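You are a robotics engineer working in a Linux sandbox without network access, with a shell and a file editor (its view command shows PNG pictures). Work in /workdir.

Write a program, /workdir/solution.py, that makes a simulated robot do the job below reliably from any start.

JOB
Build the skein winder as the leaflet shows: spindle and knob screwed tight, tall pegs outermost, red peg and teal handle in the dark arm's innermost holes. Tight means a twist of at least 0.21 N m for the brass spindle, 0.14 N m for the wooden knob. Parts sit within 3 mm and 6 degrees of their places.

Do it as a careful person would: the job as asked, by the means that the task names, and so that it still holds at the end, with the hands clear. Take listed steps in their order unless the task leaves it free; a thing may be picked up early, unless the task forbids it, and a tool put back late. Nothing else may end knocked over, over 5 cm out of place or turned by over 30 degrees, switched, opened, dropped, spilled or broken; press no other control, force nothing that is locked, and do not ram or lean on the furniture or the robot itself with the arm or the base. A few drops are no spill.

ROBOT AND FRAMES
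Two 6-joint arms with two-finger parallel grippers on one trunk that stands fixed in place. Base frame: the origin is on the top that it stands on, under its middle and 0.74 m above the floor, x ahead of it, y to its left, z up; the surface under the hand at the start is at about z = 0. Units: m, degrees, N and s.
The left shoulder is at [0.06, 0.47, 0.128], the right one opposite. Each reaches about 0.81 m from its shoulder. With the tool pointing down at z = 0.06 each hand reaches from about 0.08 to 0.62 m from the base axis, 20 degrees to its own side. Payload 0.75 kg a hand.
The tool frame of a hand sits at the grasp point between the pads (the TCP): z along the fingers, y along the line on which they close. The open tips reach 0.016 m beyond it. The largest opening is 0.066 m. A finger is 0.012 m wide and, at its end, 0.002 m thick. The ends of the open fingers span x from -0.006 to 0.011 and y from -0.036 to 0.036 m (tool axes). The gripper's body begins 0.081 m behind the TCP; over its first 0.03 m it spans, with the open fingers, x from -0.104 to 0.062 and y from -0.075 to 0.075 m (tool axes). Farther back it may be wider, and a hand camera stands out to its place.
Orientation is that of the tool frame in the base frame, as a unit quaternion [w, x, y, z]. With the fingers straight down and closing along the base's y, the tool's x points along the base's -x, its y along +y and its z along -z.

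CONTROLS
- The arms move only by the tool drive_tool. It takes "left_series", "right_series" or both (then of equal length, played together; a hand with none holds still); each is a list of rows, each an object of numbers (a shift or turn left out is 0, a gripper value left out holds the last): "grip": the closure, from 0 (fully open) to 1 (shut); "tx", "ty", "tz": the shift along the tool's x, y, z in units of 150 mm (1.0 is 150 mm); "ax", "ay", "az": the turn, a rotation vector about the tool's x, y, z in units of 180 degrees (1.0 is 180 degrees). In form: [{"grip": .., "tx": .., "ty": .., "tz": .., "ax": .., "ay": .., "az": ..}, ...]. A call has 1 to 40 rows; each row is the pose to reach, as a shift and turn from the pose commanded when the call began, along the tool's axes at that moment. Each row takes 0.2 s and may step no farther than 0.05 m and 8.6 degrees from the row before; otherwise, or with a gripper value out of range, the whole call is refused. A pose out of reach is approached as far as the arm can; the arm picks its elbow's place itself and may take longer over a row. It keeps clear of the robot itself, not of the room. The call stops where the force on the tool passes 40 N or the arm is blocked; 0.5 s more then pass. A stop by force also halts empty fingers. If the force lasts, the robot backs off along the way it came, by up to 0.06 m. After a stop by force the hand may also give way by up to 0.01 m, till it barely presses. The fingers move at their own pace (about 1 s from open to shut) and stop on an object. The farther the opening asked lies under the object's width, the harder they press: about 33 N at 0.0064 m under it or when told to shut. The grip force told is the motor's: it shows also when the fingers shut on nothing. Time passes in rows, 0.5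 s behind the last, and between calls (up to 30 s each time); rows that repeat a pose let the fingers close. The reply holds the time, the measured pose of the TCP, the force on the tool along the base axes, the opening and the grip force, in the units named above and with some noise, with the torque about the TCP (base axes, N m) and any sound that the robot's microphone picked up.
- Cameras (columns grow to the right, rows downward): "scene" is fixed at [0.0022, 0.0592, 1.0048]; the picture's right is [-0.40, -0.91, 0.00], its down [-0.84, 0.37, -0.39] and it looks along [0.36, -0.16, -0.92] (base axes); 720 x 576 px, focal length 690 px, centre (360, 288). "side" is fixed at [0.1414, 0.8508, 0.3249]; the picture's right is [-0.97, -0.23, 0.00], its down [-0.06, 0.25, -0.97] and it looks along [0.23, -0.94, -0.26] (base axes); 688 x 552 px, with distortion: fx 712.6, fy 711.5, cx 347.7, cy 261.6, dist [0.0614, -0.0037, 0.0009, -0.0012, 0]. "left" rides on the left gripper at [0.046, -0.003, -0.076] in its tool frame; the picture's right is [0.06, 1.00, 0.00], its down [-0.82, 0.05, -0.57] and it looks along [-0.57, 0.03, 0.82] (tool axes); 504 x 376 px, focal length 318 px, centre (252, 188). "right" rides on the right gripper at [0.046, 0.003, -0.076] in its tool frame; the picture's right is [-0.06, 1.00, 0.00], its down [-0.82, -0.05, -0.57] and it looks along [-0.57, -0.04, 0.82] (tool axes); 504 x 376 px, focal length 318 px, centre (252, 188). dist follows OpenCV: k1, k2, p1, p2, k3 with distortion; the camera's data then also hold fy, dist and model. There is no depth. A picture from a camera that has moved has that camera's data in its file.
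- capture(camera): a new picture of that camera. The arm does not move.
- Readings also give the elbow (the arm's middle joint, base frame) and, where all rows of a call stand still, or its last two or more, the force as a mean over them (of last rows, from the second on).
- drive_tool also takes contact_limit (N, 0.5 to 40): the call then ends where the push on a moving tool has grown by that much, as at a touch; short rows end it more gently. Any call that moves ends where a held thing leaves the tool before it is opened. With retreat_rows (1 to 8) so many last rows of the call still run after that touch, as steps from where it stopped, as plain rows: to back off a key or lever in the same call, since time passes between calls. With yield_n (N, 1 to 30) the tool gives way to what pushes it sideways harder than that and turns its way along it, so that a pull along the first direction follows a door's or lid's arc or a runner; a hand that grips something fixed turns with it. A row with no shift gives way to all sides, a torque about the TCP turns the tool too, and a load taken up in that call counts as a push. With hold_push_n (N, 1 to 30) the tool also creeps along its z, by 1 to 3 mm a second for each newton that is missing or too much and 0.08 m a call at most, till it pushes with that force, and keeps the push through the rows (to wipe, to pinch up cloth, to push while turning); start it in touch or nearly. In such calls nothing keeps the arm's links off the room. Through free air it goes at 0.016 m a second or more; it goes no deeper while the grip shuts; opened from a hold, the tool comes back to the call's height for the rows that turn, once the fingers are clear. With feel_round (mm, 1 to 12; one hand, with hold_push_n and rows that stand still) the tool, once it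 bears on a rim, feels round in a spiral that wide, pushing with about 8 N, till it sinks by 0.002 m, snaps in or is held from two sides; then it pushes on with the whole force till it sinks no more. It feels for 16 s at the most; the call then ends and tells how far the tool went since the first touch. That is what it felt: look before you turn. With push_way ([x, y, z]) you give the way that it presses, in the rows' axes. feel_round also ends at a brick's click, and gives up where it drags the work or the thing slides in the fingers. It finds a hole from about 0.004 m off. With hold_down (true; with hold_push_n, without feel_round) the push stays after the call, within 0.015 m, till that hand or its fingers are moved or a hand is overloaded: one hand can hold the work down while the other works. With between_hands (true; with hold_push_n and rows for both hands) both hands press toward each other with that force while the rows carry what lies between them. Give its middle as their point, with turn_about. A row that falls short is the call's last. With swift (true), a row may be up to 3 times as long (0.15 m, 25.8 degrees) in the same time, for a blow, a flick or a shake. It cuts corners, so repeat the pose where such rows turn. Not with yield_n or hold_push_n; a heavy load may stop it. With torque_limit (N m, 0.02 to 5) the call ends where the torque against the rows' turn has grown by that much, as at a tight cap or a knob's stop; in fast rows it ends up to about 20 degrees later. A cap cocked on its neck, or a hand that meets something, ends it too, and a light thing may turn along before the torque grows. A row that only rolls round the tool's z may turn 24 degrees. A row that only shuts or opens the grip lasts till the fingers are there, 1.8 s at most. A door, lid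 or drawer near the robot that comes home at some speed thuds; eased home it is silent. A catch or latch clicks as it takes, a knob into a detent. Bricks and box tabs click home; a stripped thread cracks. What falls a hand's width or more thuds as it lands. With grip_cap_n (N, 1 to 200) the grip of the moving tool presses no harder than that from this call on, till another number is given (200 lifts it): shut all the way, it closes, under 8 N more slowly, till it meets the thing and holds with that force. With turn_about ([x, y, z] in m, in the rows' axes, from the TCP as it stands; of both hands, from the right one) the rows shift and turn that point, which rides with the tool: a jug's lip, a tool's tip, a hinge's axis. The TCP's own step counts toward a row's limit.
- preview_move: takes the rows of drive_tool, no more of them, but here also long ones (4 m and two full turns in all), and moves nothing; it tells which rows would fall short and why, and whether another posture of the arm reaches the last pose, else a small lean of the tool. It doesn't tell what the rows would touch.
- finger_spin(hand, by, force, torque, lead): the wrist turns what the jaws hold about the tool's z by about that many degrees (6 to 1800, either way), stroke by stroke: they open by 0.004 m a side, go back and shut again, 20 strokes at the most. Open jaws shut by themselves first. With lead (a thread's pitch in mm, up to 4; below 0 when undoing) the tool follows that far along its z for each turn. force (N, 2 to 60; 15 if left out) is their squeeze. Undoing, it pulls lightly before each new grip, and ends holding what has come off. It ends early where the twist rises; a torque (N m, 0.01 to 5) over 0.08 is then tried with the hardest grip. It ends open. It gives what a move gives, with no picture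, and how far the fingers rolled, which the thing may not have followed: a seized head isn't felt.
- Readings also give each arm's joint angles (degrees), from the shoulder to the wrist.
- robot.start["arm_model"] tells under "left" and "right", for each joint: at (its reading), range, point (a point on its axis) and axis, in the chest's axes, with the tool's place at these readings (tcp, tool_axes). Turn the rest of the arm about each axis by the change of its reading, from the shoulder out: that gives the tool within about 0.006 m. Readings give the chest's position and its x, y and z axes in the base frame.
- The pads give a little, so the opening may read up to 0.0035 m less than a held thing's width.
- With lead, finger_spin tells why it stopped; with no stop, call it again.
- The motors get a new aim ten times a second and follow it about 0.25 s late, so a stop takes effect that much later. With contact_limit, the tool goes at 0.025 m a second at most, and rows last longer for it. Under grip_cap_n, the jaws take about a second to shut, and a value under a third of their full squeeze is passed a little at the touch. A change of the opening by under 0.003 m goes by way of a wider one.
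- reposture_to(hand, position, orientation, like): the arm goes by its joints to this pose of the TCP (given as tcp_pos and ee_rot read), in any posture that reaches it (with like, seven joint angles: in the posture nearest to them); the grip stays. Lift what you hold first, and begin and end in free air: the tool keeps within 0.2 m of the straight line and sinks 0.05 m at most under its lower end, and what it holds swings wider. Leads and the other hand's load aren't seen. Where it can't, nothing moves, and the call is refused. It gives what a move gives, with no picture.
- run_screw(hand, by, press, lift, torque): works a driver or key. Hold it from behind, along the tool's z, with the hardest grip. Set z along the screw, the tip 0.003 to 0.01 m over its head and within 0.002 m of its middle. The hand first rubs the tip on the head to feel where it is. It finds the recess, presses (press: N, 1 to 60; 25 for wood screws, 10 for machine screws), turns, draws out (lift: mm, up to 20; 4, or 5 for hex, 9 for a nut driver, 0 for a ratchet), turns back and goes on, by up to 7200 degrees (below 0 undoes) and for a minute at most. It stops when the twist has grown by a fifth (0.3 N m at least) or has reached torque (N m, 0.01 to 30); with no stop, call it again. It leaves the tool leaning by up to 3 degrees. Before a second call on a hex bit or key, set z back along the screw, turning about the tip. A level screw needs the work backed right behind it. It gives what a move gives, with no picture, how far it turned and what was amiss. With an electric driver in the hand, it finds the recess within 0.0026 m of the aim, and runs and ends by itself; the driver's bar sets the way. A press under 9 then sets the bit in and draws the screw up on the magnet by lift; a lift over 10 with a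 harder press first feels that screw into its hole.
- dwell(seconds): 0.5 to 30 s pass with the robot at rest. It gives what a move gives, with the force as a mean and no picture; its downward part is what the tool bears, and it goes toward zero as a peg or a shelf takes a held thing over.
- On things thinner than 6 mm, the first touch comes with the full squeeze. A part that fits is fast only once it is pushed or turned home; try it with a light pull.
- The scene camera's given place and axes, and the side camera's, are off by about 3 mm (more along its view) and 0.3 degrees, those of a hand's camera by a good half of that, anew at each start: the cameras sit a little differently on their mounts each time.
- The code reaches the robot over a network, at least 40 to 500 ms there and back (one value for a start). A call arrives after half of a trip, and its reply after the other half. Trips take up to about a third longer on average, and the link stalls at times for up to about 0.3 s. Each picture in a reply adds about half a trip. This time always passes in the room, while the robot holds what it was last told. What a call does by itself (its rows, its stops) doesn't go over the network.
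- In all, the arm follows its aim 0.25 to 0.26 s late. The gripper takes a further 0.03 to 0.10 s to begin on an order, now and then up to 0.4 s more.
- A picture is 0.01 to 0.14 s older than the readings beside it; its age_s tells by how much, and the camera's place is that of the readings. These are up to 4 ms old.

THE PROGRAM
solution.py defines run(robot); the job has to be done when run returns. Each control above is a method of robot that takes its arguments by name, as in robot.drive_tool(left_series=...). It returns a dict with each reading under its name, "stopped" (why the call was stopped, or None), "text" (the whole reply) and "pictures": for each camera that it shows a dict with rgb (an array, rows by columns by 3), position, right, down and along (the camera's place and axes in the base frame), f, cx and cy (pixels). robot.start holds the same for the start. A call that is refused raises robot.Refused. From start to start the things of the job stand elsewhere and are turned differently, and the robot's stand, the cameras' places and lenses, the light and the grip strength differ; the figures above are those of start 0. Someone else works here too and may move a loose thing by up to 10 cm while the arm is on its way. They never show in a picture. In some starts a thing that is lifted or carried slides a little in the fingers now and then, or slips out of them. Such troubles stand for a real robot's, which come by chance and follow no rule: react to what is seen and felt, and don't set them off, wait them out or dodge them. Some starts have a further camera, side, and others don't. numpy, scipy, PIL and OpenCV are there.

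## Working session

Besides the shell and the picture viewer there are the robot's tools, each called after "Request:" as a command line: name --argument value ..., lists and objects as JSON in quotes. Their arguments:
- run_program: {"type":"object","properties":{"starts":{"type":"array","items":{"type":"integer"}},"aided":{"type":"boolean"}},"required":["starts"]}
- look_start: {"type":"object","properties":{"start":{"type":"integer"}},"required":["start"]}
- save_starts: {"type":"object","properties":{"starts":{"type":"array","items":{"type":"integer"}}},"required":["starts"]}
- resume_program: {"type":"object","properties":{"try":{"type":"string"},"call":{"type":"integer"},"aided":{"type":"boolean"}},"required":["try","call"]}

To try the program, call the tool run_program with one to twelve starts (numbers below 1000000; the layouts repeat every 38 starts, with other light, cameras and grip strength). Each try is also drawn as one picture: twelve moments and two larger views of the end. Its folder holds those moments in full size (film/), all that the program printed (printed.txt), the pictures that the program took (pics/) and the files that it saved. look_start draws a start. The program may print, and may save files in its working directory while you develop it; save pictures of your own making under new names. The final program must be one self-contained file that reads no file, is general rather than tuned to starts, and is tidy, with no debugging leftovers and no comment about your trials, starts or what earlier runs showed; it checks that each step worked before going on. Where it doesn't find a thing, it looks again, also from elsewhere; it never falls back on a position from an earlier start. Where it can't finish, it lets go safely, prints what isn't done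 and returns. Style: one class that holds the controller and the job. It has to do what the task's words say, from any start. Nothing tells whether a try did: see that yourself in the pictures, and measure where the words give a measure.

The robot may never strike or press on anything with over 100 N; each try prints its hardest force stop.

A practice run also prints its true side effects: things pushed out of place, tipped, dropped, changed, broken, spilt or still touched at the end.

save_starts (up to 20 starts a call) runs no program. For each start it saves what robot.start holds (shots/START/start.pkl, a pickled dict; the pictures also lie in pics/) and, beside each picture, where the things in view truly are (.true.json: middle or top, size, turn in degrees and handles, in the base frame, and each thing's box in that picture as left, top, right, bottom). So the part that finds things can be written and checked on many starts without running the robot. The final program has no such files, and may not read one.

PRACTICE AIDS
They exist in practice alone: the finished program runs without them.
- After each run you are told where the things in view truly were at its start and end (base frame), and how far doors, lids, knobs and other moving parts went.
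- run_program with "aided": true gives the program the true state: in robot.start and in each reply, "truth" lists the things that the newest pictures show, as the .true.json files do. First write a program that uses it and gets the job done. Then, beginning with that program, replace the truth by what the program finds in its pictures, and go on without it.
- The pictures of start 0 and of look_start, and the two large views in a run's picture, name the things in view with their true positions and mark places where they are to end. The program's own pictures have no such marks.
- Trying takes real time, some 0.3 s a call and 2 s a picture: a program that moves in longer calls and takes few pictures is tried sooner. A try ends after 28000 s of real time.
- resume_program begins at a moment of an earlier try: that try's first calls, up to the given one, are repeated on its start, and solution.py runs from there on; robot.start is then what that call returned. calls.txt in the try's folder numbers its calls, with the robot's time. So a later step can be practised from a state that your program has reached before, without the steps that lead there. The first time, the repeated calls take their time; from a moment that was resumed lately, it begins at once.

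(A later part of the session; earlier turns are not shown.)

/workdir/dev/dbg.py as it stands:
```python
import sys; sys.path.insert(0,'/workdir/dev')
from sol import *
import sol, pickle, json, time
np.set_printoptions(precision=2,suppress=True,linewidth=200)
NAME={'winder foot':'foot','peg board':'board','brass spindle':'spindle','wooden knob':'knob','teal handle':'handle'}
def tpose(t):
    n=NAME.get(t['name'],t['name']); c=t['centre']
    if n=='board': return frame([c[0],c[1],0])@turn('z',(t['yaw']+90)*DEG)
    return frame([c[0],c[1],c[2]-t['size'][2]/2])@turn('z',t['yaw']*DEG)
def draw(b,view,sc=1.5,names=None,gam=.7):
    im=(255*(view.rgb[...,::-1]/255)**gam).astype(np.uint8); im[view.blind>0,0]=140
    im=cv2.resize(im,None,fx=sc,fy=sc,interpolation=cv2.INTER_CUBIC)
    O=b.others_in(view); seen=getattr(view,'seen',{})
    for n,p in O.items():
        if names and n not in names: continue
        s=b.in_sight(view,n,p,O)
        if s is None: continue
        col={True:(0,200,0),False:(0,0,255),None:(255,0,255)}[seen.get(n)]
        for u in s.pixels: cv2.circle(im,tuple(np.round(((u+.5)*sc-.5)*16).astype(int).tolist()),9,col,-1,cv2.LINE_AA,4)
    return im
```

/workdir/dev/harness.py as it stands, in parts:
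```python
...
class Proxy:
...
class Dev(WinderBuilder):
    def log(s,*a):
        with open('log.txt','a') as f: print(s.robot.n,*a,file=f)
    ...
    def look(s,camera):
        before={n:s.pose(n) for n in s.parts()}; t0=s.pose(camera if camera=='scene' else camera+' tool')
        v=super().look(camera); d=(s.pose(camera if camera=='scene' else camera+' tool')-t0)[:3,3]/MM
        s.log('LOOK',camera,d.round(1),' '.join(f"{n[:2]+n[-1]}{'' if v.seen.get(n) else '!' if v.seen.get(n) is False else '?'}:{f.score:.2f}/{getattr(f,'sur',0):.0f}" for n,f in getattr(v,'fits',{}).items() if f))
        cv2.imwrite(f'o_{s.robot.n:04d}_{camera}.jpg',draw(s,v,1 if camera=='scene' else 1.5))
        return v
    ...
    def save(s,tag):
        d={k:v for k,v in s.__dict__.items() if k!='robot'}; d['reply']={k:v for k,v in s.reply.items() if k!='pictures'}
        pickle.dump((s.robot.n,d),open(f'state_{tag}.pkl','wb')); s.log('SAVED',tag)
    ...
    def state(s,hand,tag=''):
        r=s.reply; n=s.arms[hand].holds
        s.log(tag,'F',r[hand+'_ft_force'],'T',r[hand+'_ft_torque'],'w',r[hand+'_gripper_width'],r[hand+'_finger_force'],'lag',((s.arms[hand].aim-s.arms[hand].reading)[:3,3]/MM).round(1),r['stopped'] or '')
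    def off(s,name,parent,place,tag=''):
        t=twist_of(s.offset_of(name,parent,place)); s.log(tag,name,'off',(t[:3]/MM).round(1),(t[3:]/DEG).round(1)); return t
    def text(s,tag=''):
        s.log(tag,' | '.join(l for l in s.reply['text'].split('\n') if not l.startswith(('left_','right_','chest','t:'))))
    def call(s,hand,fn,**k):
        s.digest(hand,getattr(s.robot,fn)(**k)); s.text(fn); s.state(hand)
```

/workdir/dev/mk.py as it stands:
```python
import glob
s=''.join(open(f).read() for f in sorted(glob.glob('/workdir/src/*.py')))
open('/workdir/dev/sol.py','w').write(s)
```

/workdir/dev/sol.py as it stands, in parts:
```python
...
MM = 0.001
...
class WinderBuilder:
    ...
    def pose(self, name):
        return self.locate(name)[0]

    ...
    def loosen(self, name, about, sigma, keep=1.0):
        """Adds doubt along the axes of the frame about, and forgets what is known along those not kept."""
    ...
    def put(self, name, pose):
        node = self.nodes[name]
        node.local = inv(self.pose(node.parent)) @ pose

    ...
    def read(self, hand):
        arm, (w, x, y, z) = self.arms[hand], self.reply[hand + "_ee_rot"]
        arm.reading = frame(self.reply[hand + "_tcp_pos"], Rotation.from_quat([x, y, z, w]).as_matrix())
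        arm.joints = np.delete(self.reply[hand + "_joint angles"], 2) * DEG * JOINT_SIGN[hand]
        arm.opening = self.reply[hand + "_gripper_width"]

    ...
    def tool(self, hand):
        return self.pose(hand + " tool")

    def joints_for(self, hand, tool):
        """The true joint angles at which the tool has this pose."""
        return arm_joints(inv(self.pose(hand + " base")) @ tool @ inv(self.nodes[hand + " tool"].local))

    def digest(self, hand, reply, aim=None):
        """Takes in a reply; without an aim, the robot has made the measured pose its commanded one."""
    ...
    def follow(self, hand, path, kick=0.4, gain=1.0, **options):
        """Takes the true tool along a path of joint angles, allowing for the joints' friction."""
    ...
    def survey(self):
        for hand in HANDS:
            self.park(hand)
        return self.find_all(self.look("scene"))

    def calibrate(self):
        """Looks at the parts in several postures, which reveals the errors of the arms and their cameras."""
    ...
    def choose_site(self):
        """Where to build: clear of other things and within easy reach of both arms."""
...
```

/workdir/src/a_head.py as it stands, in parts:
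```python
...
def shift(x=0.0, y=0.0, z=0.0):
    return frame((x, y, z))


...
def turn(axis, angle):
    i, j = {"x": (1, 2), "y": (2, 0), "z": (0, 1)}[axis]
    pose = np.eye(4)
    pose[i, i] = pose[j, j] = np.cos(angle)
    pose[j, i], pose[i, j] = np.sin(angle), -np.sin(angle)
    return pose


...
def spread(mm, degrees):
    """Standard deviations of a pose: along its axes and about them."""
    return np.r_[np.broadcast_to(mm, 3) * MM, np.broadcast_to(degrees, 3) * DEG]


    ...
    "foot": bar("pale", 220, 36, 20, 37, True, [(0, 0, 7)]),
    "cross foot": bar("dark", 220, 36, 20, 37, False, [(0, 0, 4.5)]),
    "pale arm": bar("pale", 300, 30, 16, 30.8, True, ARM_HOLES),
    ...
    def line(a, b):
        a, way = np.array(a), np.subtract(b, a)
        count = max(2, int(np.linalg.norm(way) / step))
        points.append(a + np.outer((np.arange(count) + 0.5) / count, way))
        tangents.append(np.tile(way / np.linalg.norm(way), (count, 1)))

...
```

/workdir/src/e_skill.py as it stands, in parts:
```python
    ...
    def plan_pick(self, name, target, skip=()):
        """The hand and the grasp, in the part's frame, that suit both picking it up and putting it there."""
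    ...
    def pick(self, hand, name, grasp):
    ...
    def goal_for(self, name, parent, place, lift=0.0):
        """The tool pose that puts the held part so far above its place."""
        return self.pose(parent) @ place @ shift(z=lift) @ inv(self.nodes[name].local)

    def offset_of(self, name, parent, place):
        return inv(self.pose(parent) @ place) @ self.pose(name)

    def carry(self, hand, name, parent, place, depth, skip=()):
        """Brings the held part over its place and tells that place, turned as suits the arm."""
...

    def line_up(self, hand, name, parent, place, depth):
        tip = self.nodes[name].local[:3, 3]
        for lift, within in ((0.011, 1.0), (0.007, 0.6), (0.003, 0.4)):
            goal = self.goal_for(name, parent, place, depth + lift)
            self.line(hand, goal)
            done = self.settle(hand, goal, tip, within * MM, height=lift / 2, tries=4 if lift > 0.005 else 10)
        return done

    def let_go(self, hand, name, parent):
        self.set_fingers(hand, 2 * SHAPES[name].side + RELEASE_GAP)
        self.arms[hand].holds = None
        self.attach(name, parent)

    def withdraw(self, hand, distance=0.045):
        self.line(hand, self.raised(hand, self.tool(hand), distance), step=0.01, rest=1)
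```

View /workdir/dev/v.png

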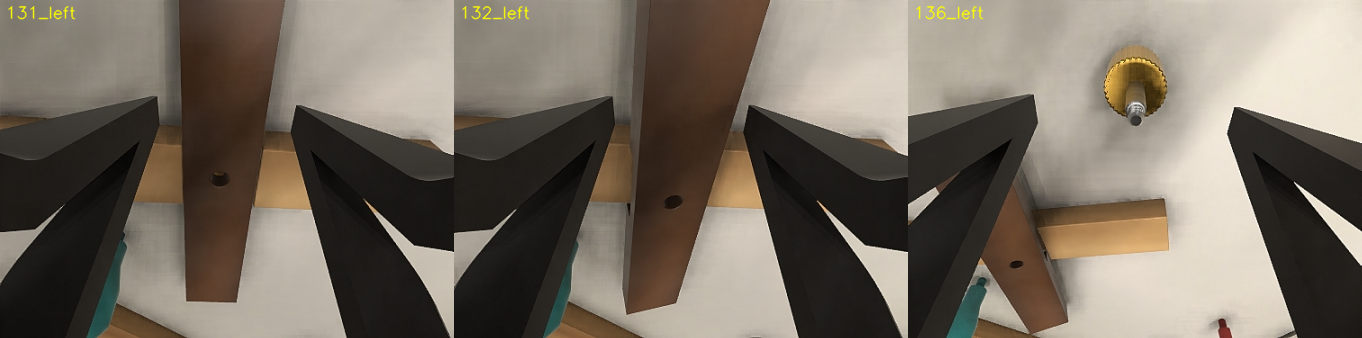

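```bash
cd /workdir/runs; stat -c '%y %n' 010_start4/solution.py 010_start4/state_cal.pkl 010_start4/state_base.pkl 010_start4/film.png | cut -c12-19,36-; cd ../src; python3 - <<'E'
s=open('e_skill.py').read()
a=s.index('    def line_up'); b=s.index('    def let_go')
s=s[:a]+'''    def line_up(self, hand, name, parent, place, depth):
        """Comes down in small steps, each of which corrects the sideways miss, to just above the place."""
        tip = self.nodes[name].local[:3, 3]
        self.line(hand, self.goal_for(name, parent, place, depth + 0.011))
        for _ in range(12):
            x, y, z = self.offset_of(name, parent, place)[:3, 3]
            if z - depth < 0.0035 and np.hypot(x, y) < 0.6 * MM:
                return
            lift = max(z - depth - 0.002, min(z - depth, 0.002), 0.001)
            self.follow(hand, [self.joints_for(hand, self.goal_for(name, parent, place, depth + lift))], 0.3, 0.8)

    def press(self, hand, force, seconds=1.6, **options):
        """Pushes straight down with a force."""
        way = (self.tool(hand)[:3, :3].T @ [0, 0, -1]).tolist()
        rows = {hand + "_series": [{"tz": 0.0}] * int(seconds / 0.2)}
        self.digest(hand, self.robot.drive_tool(**rows, hold_push_n=force, push_way=way, **options))

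'''+s[b:]
open('e_skill.py','w').write(s)
E
cd ../dev; python3 mk.py; sed -i 's/def call(s,hand,fn,\*\*k):/def call(s,hand,fn,\/,**k):/' harness.py
cat > /workdir/solution.py <<'E'
import sys; sys.path.insert(0,'/workdir/dev')
from harness import *
def put_in(b,n,par,place,depth,skip,miss):
    hand,g=b.plan_pick(n,b.pose(par)@place,skip); b.log(n,hand,g[:3,3],g[:3,2])
    b.pick(hand,n,g); b.state(hand,'picked'); b.look(hand)
    place=b.carry(hand,n,par,place,depth,skip); b.look(hand)
    b.line_up(hand,n,par,place@shift(*miss),depth); b.off(n,par,place,'lined')
    b.press(hand,5); b.text(); b.state(hand); t=b.off(n,par,place,'pressed')
    if t[2]>depth-.003:
        b.press(hand,8,feel_round=4); b.text(); b.state(hand); t=b.off(n,par,place,'felt')
    return hand,place
def run(robot):
    b=Dev(Proxy(robot))
    b.log('missing',b.survey()); b.calibrate(); b.save('cal')
    site=b.choose_site()
    hand,g=b.plan_pick('foot',site); b.pick(hand,'foot',g)
    place=b.carry(hand,'foot',None,site,0)
    b.line(hand,b.goal_for('foot',None,place,.003)); b.press(hand,3); b.text(); b.state(hand); b.off('foot',None,place)
    b.let_go(hand,'foot',None); b.put('foot',place); b.loosen('foot',place,spread((2,2,.05),(.02,.02,1)),0); b.withdraw(hand); b.look(hand)
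    n='cross foot'
    hand,place=put_in(b,n,'foot',turn('z',np.pi/2),.02,['foot'],(.0015,.0015))
    b.let_go(hand,n,'foot'); b.loosen('foot',b.pose('foot'),spread((2,2,0),(0,0,1))); b.put(n,b.pose('foot')@place); b.loosen(n,b.pose(n),spread(.4,.3),0); b.withdraw(hand); b.look(hand); b.off(n,'foot',place)
    n='spindle'; par='cross foot'
    hand,place=put_in(b,n,par,shift(z=.006),.014,['foot',par],(.002,0))
    b.call(hand,'finger_spin',hand=hand,by=360,lead=1.25,torque=.3); b.off(n,par,place); b.look(hand)
    b.call(hand,'finger_spin',hand=hand,by=1500,lead=1.25,torque=.3); b.off(n,par,place)
    b.let_go(hand,n,par); b.loosen('foot',b.pose('foot'),spread((2,2,0),(0,0,5))); b.loosen(n,b.pose(n),spread(2,1)); b.withdraw(hand); b.look(hand); b.off(n,par,place)
E
```

```text
19:53:33 010_start4/solution.py
19:54:40 010_start4/state_cal.pkl
19:55:39 010_start4/state_base.pkl
00:00:00 010_start4/film.png
```

Request:
run_program --starts '[4]' --aided true

```text
start 4: the program ran to its end; ended at 242 s after 107 calls; force stops 0; side effects: none; picture: runs/014_start4/film.png
truly, at the start (base frame, m): winder foot middle [0.356, 0.017, 0.01], turned 179.0 degrees; cross foot middle [0.373, 0.125, 0.01], turned -21.0 degrees; nylon washer middle [0.227, -0.241, 0.028], turned -95.0 degrees; nylon washer middle [0.221, -0.311, 0.028], turned -95.0 degrees; pale arm middle [0.331, 0.236, 0.008], turned -4.0 degrees; dark arm middle [0.433, 0.331, 0.008], turned 2.0 degrees; tall peg middle [0.441, -0.238, 0.057], turned -95.0 degrees; tall peg middle [0.436, -0.293, 0.057], turned -95.0 degrees; tall peg middle [0.432, -0.348, 0.057], turned -95.0 degrees; tall peg middle [0.377, -0.288, 0.057], turned -95.0 degrees; red peg middle [0.459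, -0.055, 0.024], turned 87.0 degrees; teal handle middle [0.22, -0.125, 0.034], turned 71.0 degrees; brass spindle middle [0.229, 0.117, 0.034], turned -81.0 degrees; wooden knob middle [0.441, -0.142, 0.01], turned 117.0 degrees; peg board middle [0.324, -0.284, 0.013], turned -95.0 degrees; skein winder leaflet middle [0.639, -0.033, 0.133], turned -93.0 degrees
truly, at the end (base frame, m): winder foot middle [0.211, -0.027, 0.01], turned 50.0 degrees; cross foot middle [0.216, -0.031, 0.019], turned -40.0 degrees; nylon washer middle [0.227, -0.241, 0.028], turned -95.0 degrees; nylon washer middle [0.221, -0.311, 0.028], turned -95.0 degrees; pale arm middle [0.331, 0.236, 0.008], turned -4.0 degrees; dark arm middle [0.433, 0.331, 0.008], turned 2.0 degrees; tall peg middle [0.441, -0.238, 0.057], turned -95.0 degrees; tall peg middle [0.436, -0.293, 0.057], turned -95.0 degrees; tall peg middle [0.432, -0.348, 0.057], turned -95.0 degrees; tall peg middle [0.377, -0.288, 0.057], turned -95.0 degrees; red peg middle [0.459, -0.055, 0.024], turned 87.0 degrees; teal handle middle [0.156, -0.145, 0.011], turned 164.0 degrees; brass spindle middle [0.21, -0.163, 0.014], turned -135.0 degrees; wooden knob middle [0.441, -0.142, 0.01], turned 117.0 degrees; peg board middle [0.324, -0.284, 0.013], turned -95.0 degrees; skein winder leaflet middle [0.639, -0.033, 0.133], turned -93.0 degrees
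```

```bash
cd /workdir/runs/014*; grep -v settle log.txt | tail -n +14 | cut -c1-500
```

```text
36 LOOK left [ 0.1 -0.2 -0.2] fot:0.89/2 crt:0.91/6 reg:0.87/2 let:0.69/1
46  left joints allow a turn about the tool's z of: [110.0, -230.0]
46  F [-0.9, 1.8, 4.1] T [-0.1, -0.03, 0.0] w 0.0359 33.0 lag [0. 0. 0.] 
46  foot off [1.4 1.8 0.2] [0.1 0.2 0.1]
49 LOOK left [0.2 0.6 0.2] fot:0.90/2 hae?:0.99/1
49 cross foot left [-0.04  0.    0.02] [ 0.  0. -1.]
51 LOOK left [ 0.4  0.3 -0.1] crt:0.97/0 pam:0.90/1 let:0.69/1 fot?:0.70/2
61 picked F [0.8, 0.5, -5.2] T [-0.17, -0.02, 0.03] w 0.0355 33.0 lag [ 3.8 -4.3 13.8] 
62 LOOK left [ 0.4  0.1 -0.2] crt:0.96/1 pam:0.96/1
65 LOOK left [ 0.5  0.4 -0.1] crt:0.96/0 fot?:0.69/4
70 lined cross foot off [ 1.7  1.9 23.2] [-0.1 -0.   0.1]
71  left joints allow a turn about the tool's z of: [210.0, -130.0]
71  F [-0.8, 1.8, 10.2] T [0.25, -0.1, 0.1] w 0.0355 33.0 lag [0. 0. 0.] 
71 pressed cross foot off [ 4.8 -0.6 11. ] [-0.7 -0.7  0.4]
74 LOOK left [0.1 0.5 0.3] crt:0.52/13 fot:0.51/108
74  cross foot off [ 0.2 -0.1  0.5] [ 0.1 -0.2  0.1]
74 spindle left [-0.    0.    0.03] [ 0. -0. -1.]
76 LOOK left [ 0.2 -0.3 -0.2] crt:0.31/8 fot:0.75/29 spe:0.55/6 reg:0.84/3 bod?:0.65/3
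83 picked F [-0.5, -0.5, -5.9] T [-0.2, -0.07, 0.01] w 0.0268 32.6 lag [ 2.2 -4.2 17. ] 
84 LOOK left [ 0.3  0.2 -0.1] spe:0.47/4 fot?:0.79/1 crt?:0.29/21
86 LOOK left [-0.3  0.4 -0.6] spe:0.55/14 fot:0.81/4 crt:0.49/8 hae:0.78/3 bod?:0.90/7
99 lined spindle off [ 2.2 -0.9 22.1] [-0.3 -0.2  0. ]
100  left joints allow a turn about the tool's z of: [180.0, -170.0]
100  F [-0.2, 1.9, 6.5] T [-0.25, 0.01, 0.03] w 0.0268 33.1 lag [0. 0. 0.] 
100 pressed spindle off [ 0.7  3.3 22.4] [0.7 0.2 0. ]
101  left joints allow a turn about the tool's z of: [180.0, -170.0] | the left tool went since the first touch: [0.0012, 0.0007, -0.0006]
101  F [-1.8, 7.5, 9.6] T [0.04, 0.07, -0.03] w 0.0267 33.2 lag [0. 0. 0.] 
101 felt spindle off [ 1.6  4.9 21.8] [1.4 0.3 0.9]
102 finger_spin fingers rolled: 160.0 | strokes: 2 | stopped: the grip shut on nothing
102  F [0.1, 1.3, 1.1] T [0.17, 0.06, 0.02] w 0.0 15.5 lag [0. 0. 0.] the grip shut on nothing
102  spindle off [-3.1  0.1 22. ] [  3.6  -5.1 179. ]
103 LOOK left [ 0.6 -0.1 -0.2] fot:0.74/8 crt?:0.39/0 spe?:0.05/68
104 finger_spin fingers rolled: 0.0 | strokes: 0 | stopped: the jaws are shut, and hold nothing
104  F [-0.1, 1.1, 0.5] T [0.11, 0.01, -0.02] w 0.0 15.2 lag [0. 0. 0.] the jaws are shut, and hold nothing
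104  spindle off [-1.9 -0.4 21.7] [  3.4  -5.2 178.8]
107 LOOK left [0.  0.  0.2] spe!:0.03/2 fot:0.71/6 crt:0.48/47 pam:0.65/6
107  spindle off [-1.8 -1.1 20.9] [  3.5  -4.9 178.9]
```

```bash
cat > /workdir/solution.py <<'E'
import sys; sys.path.insert(0,'/workdir/dev')
from harness import *
def put_in(b,n,par,place,depth,skip,misses):
    hand,g=b.plan_pick(n,b.pose(par)@place,skip); b.log(n,hand,g[:3,3],g[:3,2])
    b.pick(hand,n,g); b.look(hand)
    place=b.carry(hand,n,par,place,depth+.01,skip)
    for k,miss in enumerate(misses):
        b.look(hand)
        b.line_up(hand,n,par,place@shift(*np.array(miss)*MM),depth); b.off(n,par,place,'lined'); t0=b.reply['t']
        b.press(hand,8,.6,feel_round=4); b.text(f"{b.reply['t']-t0:.0f}s"); b.state(hand); t=b.off(n,par,place,'felt')
        if k>=len(misses)-3 and t[2]<depth-.005: break
        b.line(hand,shift(z=.028)@b.tool(hand),step=.008,rest=1)
        b.loosen('foot',b.pose('foot'),spread((2,2,0),(0,0,1)))
    return hand,place
def run(robot):
    b=Dev(Proxy(robot))
    b.log('missing',b.survey()); b.calibrate(); b.save('cal')
    site=b.choose_site()
    hand,g=b.plan_pick('foot',site); b.pick(hand,'foot',g)
    place=b.carry(hand,'foot',None,site,0)
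    b.line(hand,b.goal_for('foot',None,place,.003)); b.line(hand,b.goal_for('foot',None,place,-.003))
    b.let_go(hand,'foot',None); b.put('foot',place); b.loosen('foot',place,spread((2,2,.05),(.02,.02,1)),0); b.withdraw(hand); b.look(hand)
    n='cross foot'
    hand,place=put_in(b,n,'foot',turn('z',np.pi/2),.01,['foot'],[(0,0),(1.5,0),(0,1.5),(-1.5,-1.5),(0,0),(0,0),(0,0)])
    b.let_go(hand,n,'foot'); b.loosen('foot',b.pose('foot'),spread((2,2,0),(0,0,1))); b.put(n,b.pose('foot')@place); b.loosen(n,b.pose(n),spread(.4,.3),0); b.withdraw(hand); b.look(hand); b.off(n,'foot',place)
    n='spindle'; par='cross foot'
    hand,place=put_in(b,n,par,shift(z=.006),.014,['foot',par],[(0,0),(1.5,0),(0,2.5),(-1.5,-1.5),(0,0),(0,0),(0,0)])
    b.call(hand,'finger_spin',hand=hand,by=360,lead=1.25,torque=.3); b.off(n,par,place); b.look(hand)
    b.call(hand,'finger_spin',hand=hand,by=1500,lead=1.25,torque=.3); b.off(n,par,place)
    b.let_go(hand,n,par); b.loosen('foot',b.pose('foot'),spread((2,2,0),(0,0,5))); b.loosen(n,b.pose(n),spread(2,1)); b.withdraw(hand); b.look(hand); b.off(n,par,place)
E
cat > /workdir/dev/lg <<'E'
#!/bin/bash
# lg RUN [from] : compact log
cd /workdir/runs/$1*/ && grep -v ' settle' log.txt | sed -E 's/(left|right) joints allow a turn about the tool.s z of: \[[^]]*\]( \| )?//; s/ +/ /g' | awk -v f=${2:-0} -v t=${3:-99999} '$1>=f && $1<=t' | cut -c1-${W:-220}
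E
chmod +x /workdir/dev/lg
```

```text
(no output)
```

Request:
run_program --starts '[4]' --aided true

```text
start 4: the program ran to its end; ended at 557 s after 274 calls; force stops 0; side effects: none; picture: runs/015_start4/film.png
truly, at the start (base frame, m): winder foot middle [0.356, 0.017, 0.01], turned 179.0 degrees; cross foot middle [0.373, 0.125, 0.01], turned -21.0 degrees; nylon washer middle [0.227, -0.241, 0.028], turned -95.0 degrees; nylon washer middle [0.221, -0.311, 0.028], turned -95.0 degrees; pale arm middle [0.331, 0.236, 0.008], turned -4.0 degrees; dark arm middle [0.433, 0.331, 0.008], turned 2.0 degrees; tall peg middle [0.441, -0.238, 0.057], turned -95.0 degrees; tall peg middle [0.436, -0.293, 0.057], turned -95.0 degrees; tall peg middle [0.432, -0.348, 0.057], turned -95.0 degrees; tall peg middle [0.377, -0.288, 0.057], turned -95.0 degrees; red peg middle [0.459, -0.055, 0.024], turned 87.0 degrees; teal handle middle [0.22, -0.125, 0.034], turned 71.0 degrees; brass spindle middle [0.229, 0.117, 0.034], turned -81.0 degrees; wooden knob middle [0.441, -0.142, 0.01], turned 117.0 degrees; peg board middle [0.324, -0.284, 0.013], turned -95.0 degrees; skein winder leaflet middle [0.639, -0.033, 0.133], turned -93.0 degrees
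truly, at the end (base frame, m): winder foot middle [0.236, -0.046, 0.01], turned 41.0 degrees; cross foot middle [0.221, -0.029, 0.02], turned -49.0 degrees; nylon washer middle [0.227, -0.241, 0.028], turned -95.0 degrees; nylon washer middle [0.221, -0.311, 0.028], turned -95.0 degrees; pale arm middle [0.331, 0.236, 0.008], turned -4.0 degrees; dark arm middle [0.433, 0.331, 0.008], turned 2.0 degrees; tall peg middle [0.441, -0.238, 0.057], turned -95.0 degrees; tall peg middle [0.436, -0.293, 0.057], turned -95.0 degrees; tall peg middle [0.432, -0.348, 0.057], turned -95.0 degrees; tall peg middle [0.377, -0.288, 0.057], turned -95.0 degrees; red peg middle [0.459, -0.055, 0.024], turned 87.0 degrees; teal handle middle [0.22, -0.125, 0.034], turned 71.0 degrees; brass spindle middle [0.258, -0.082, 0.044], turned 33.0 degrees; wooden knob middle [0.441, -0.142, 0.01], turned 117.0 degrees; peg board middle [0.324, -0.284, 0.013], turned -95.0 degrees; skein winder leaflet middle [0.639, -0.033, 0.133], turned -93.0 degrees
```

```bash
/workdir/dev/lg 015 55
```

```text
56 LOOK left [ 0.7 0.1 -0.3] crt:0.97/0 pam:0.88/1 let:0.69/5 fot?:0.48/1 reg:0.91/3
68 LOOK left [ 0.4 0.1 -0.2] crt:0.97/2 pam:0.96/1
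71 LOOK left [ 0.8 0.3 -0.4] crt:0.95/0 fot?:0.58/5 bod?:0.65/2
75 lined cross foot off [ 0.2 0.3 13.4] [-0.2 -0.1 0.2]
76 5s the left tool went since the first touch: [-0.0002, -0.0007, -0.009] | stopped in row 2 (left hand): it sank and bears again, or is held from two sides; the commanded pose is now the measured one
76 F [2.4, -4.8, 2.1] T [0.33, 0.14, -0.02] w 0.0357 33.6 lag [0. 0. 0.] stopped in row 2 (left hand): it sank and bears again, or is held from two sides; the commanded pose is now the measured one
76 felt cross foot off [ 1.4 -0.9 0.8] [-0.3 -0.6 0.2]
78 LOOK left [0.7 0. 0.1] crt:0.94/9 fot?:0.28/2
91 lined cross foot off [0.3 0.3 9.9] [-0.1 0.5 0.2]
92 18s the left tool went since the first touch: [0.001, 0.001, -0.0015]
92 F [1.1, 0.7, 10.3] T [-0.12, 0.17, 0.0] w 0.0357 33.1 lag [0. 0. 0.] 
92 felt cross foot off [ 3.4 0. -0.3] [-0.6 -1.5 -0.4]
94 LOOK left [0.5 0.5 0.3] crt:0.94/68 fot?:0.54/3
107 lined cross foot off [ 0.2 1.1 17.4] [-0. -0.2 0.1]
108 17s the left tool went since the first touch: [-0.0034, 0.004, -0.0052]
108 F [-4.4, 8.3, 9.0] T [-0.06, -0.24, 0.09] w 0.0354 33.1 lag [0. 0. 0.] 
108 felt cross foot off [-5.1 0.8 11.9] [-0.1 -0.1 -0.1]
110 LOOK left [0.5 0.2 0.2] crt:0.48/660 fot?:0.45/3
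121 lined cross foot off [-1.9 -1.4 10.7] [0.1 0.1 0.1]
122 15s the left tool went since the first touch: [-0.0014, 0.0023, -0.0092] | stopped in row 2 (left hand): it sank and bears again, or is held from two sides; the commanded pose is now the measured one
122 F [-0.7, 3.9, -2.4] T [-0.17, -0.02, 0.01] w 0.0354 33.0 lag [0. 0. 0.] stopped in row 2 (left hand): it sank and bears again, or is held from two sides; the commanded pose is now the measured one
122 felt cross foot off [-0.7 -1.4 2. ] [-0.9 -1.1 0.5]
124 LOOK left [ 0.4 -0.1 0.3] crt:0.90/661 fot?:0.59/3
135 lined cross foot off [-0.1 -0.1 11.8] [-0. -0.2 -0.1]
136 18s the left tool went since the first touch: [-0.0009, -0.0009, -0.001]
136 F [-2.4, 3.3, 6.8] T [-0.02, -0.04, 0.03] w 0.0354 33.1 lag [0. 0. 0.] 
136 felt cross foot off [ 0.3 -1.4 4.7] [ 0. -0.2 0.4]
139 LOOK left [ 0.5 -0. -0.5] crt:0.51/16 fot:0.52/128
139 cross foot off [-0. 0. 0.7] [0. 0.4 0. ]
139 spindle left [-0. 0. 0.03] [ 0. -0. -1.]
142 LOOK left [ 0.1 0.2 -0.1] crt:0.54/60 spe:0.57/6 fot:0.80/24 reg:0.88/6
154 LOOK left [ 0.5 -0.1 0.6] spe:0.41/7 fot:0.86/3 crt?:0.39/34
157 LOOK left [ 0.6 -0.4 0.2] fot:0.74/4 spe:0.54/11 bod:0.80/10 crt:0.31/28
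170 lined spindle off [ 0.8 -0.8 20.5] [-0.3 0.1 -0. ]
171 17s the left tool went since the first touch: [0.0011, 0.0008, -0.0008]
171 F [1.6, -5.8, 9.4] T [0.15, 0.01, 0.0] w 0.0267 32.9 lag [0. 0. 0.] 
171 felt spindle off [ 1.4 0.1 19.6] [ 0. 0.6 -1. ]
173 LOOK left [0.5 0.2 0.6] fot:0.77/1 spe:0.55/8 crt:0.46/34 bod:0.82/11
186 lined spindle off [ 1.7 -1.1 21.2] [-0.5 -0. -0.2]
187 17s the left tool went since the first touch: [0.003, -0.0028, -0.0013]
187 F [1.4, -8.0, 12.9] T [0.12, 0.16, -0.05] w 0.0267 33.0 lag [0. 0. 0.] 
187 felt spindle off [ 5. -2.8 19.6] [ 0.5 0.2 -0.7]
189 LOOK left [0.9 0.2 0.4] fot:0.80/1 spe:0.47/16 crt:0.45/4 bod:0.89/14
202 lined spindle off [-1.2 1. 20. ] [-0.3 0. -0.1]
203 17s the left tool went since the first touch: [0.0004, 0.0026, -0.0005]
203 F [-3.2, 5.9, 4.7] T [-0.26, -0.05, -0.01] w 0.0267 32.8 lag [0. 0. 0.] 
203 felt spindle off [-1. 3.9 19.5] [ 0.1 -0.2 -0.4]
205 LOOK left [0.2 0. 0.1] fot:0.76/2 spe:0.49/64 crt:0.49/8 bod:0.87/7
218 lined spindle off [-1.3 -2.9 22. ] [-0.4 -0.2 0. ]
219 17s the left tool went since the first touch: [0.0003, 0.0027, -0.0005]
219 F [-1.8, 5.0, 5.3] T [-0.15, -0.03, 0.03] w 0.0267 32.6 lag [0. 0. 0.] 
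219 felt spindle off [-1.5 0.5 21.7] [ 0.7 0.6 -0.7]
221 LOOK left [0.5 0.3 0. ] fot:0.73/1 spe:0.55/42 crt:0.40/34 bod?:0.91/5
234 lined spindle off [ 0.8 -0.9 22.7] [-0.3 -0.4 -0.2]
235 17s the left tool went since the first touch: [0.0007, 0.0028, -0.0001]
235 F [-1.3, 3.3, 2.5] T [-0.32, -0.07, 0.03] w 0.0267 33.1 lag [0. 0. 0.] 
235 felt spindle off [ 0.6 2. 22.4] [ 0.3 0.2 -1.3]
237 LOOK left [ 0.3 -0. 0.1] fot:0.75/1 spe:0.54/12 crt:0.39/132 bod:0.90/5
250 lined spindle off [-0.3 0. 24.4] [-0.2 0. -0.1]
251 17s the left tool went since the first touch: [0.0001, 0.0017, 0.0]
251 F [-3.0, 9.3, 2.6] T [-0.2, -0.04, 0.02] w 0.0267 32.6 lag [0. 0. 0.] 
251 felt spindle off [-0.4 2.5 24.1] [1.1 0.6 1.1]
253 LOOK left [ 0.8 0.2 -0. ] fot:0.72/1 spe:0.55/1 crt:0.58/17 bod?:0.92/4
266 lined spindle off [ 0. -0.9 24.8] [-0.1 -0.1 0. ]
267 17s the left tool went since the first touch: [0.0016, 0.0009, 0.0002]
267 F [-3.7, 10.4, 7.1] T [-0.15, -0.12, -0.04] w 0.0267 33.4 lag [0. 0. 0.] 
267 felt spindle off [ 1.4 1.3 25. ] [1.7 0.2 2. ]
269 finger_spin fingers rolled: 160.0 | strokes: 2 | stopped: the grip shut on nothing
269 F [2.4, -6.2, 1.4] T [0.09, -0.01, 0.01] w 0.0002 15.9 lag [0. 0. 0.] the grip shut on nothing
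269 spindle off [-4.7 5.2 43.4] [ -3.7 8.7 -145.8]
270 LOOK left [ 0.2 -0.6 -0.2] fot:0.63/1 crt?:0.21/64 spe?:0.00/1 hae:0.65/5
271 finger_spin fingers rolled: 0.0 | strokes: 0 | stopped: the jaws are shut, and hold nothing
271 F [1.4, -2.3, -0.3] T [0.04, -0.02, -0.03] w 0.0002 15.5 lag [0. 0. 0.] the jaws are shut, and hold nothing
271 spindle off [-4.9 5.6 43.2] [ -3.7 8.9 -145.8]
274 LOOK left [-0. -0.3 0.4] spe!:0.03/7 fot:0.57/3 crt:0.32/47 hae:0.78/1
274 spindle off [-7. 6.4 40.1] [ -1.8 6.9 -145.1]
```

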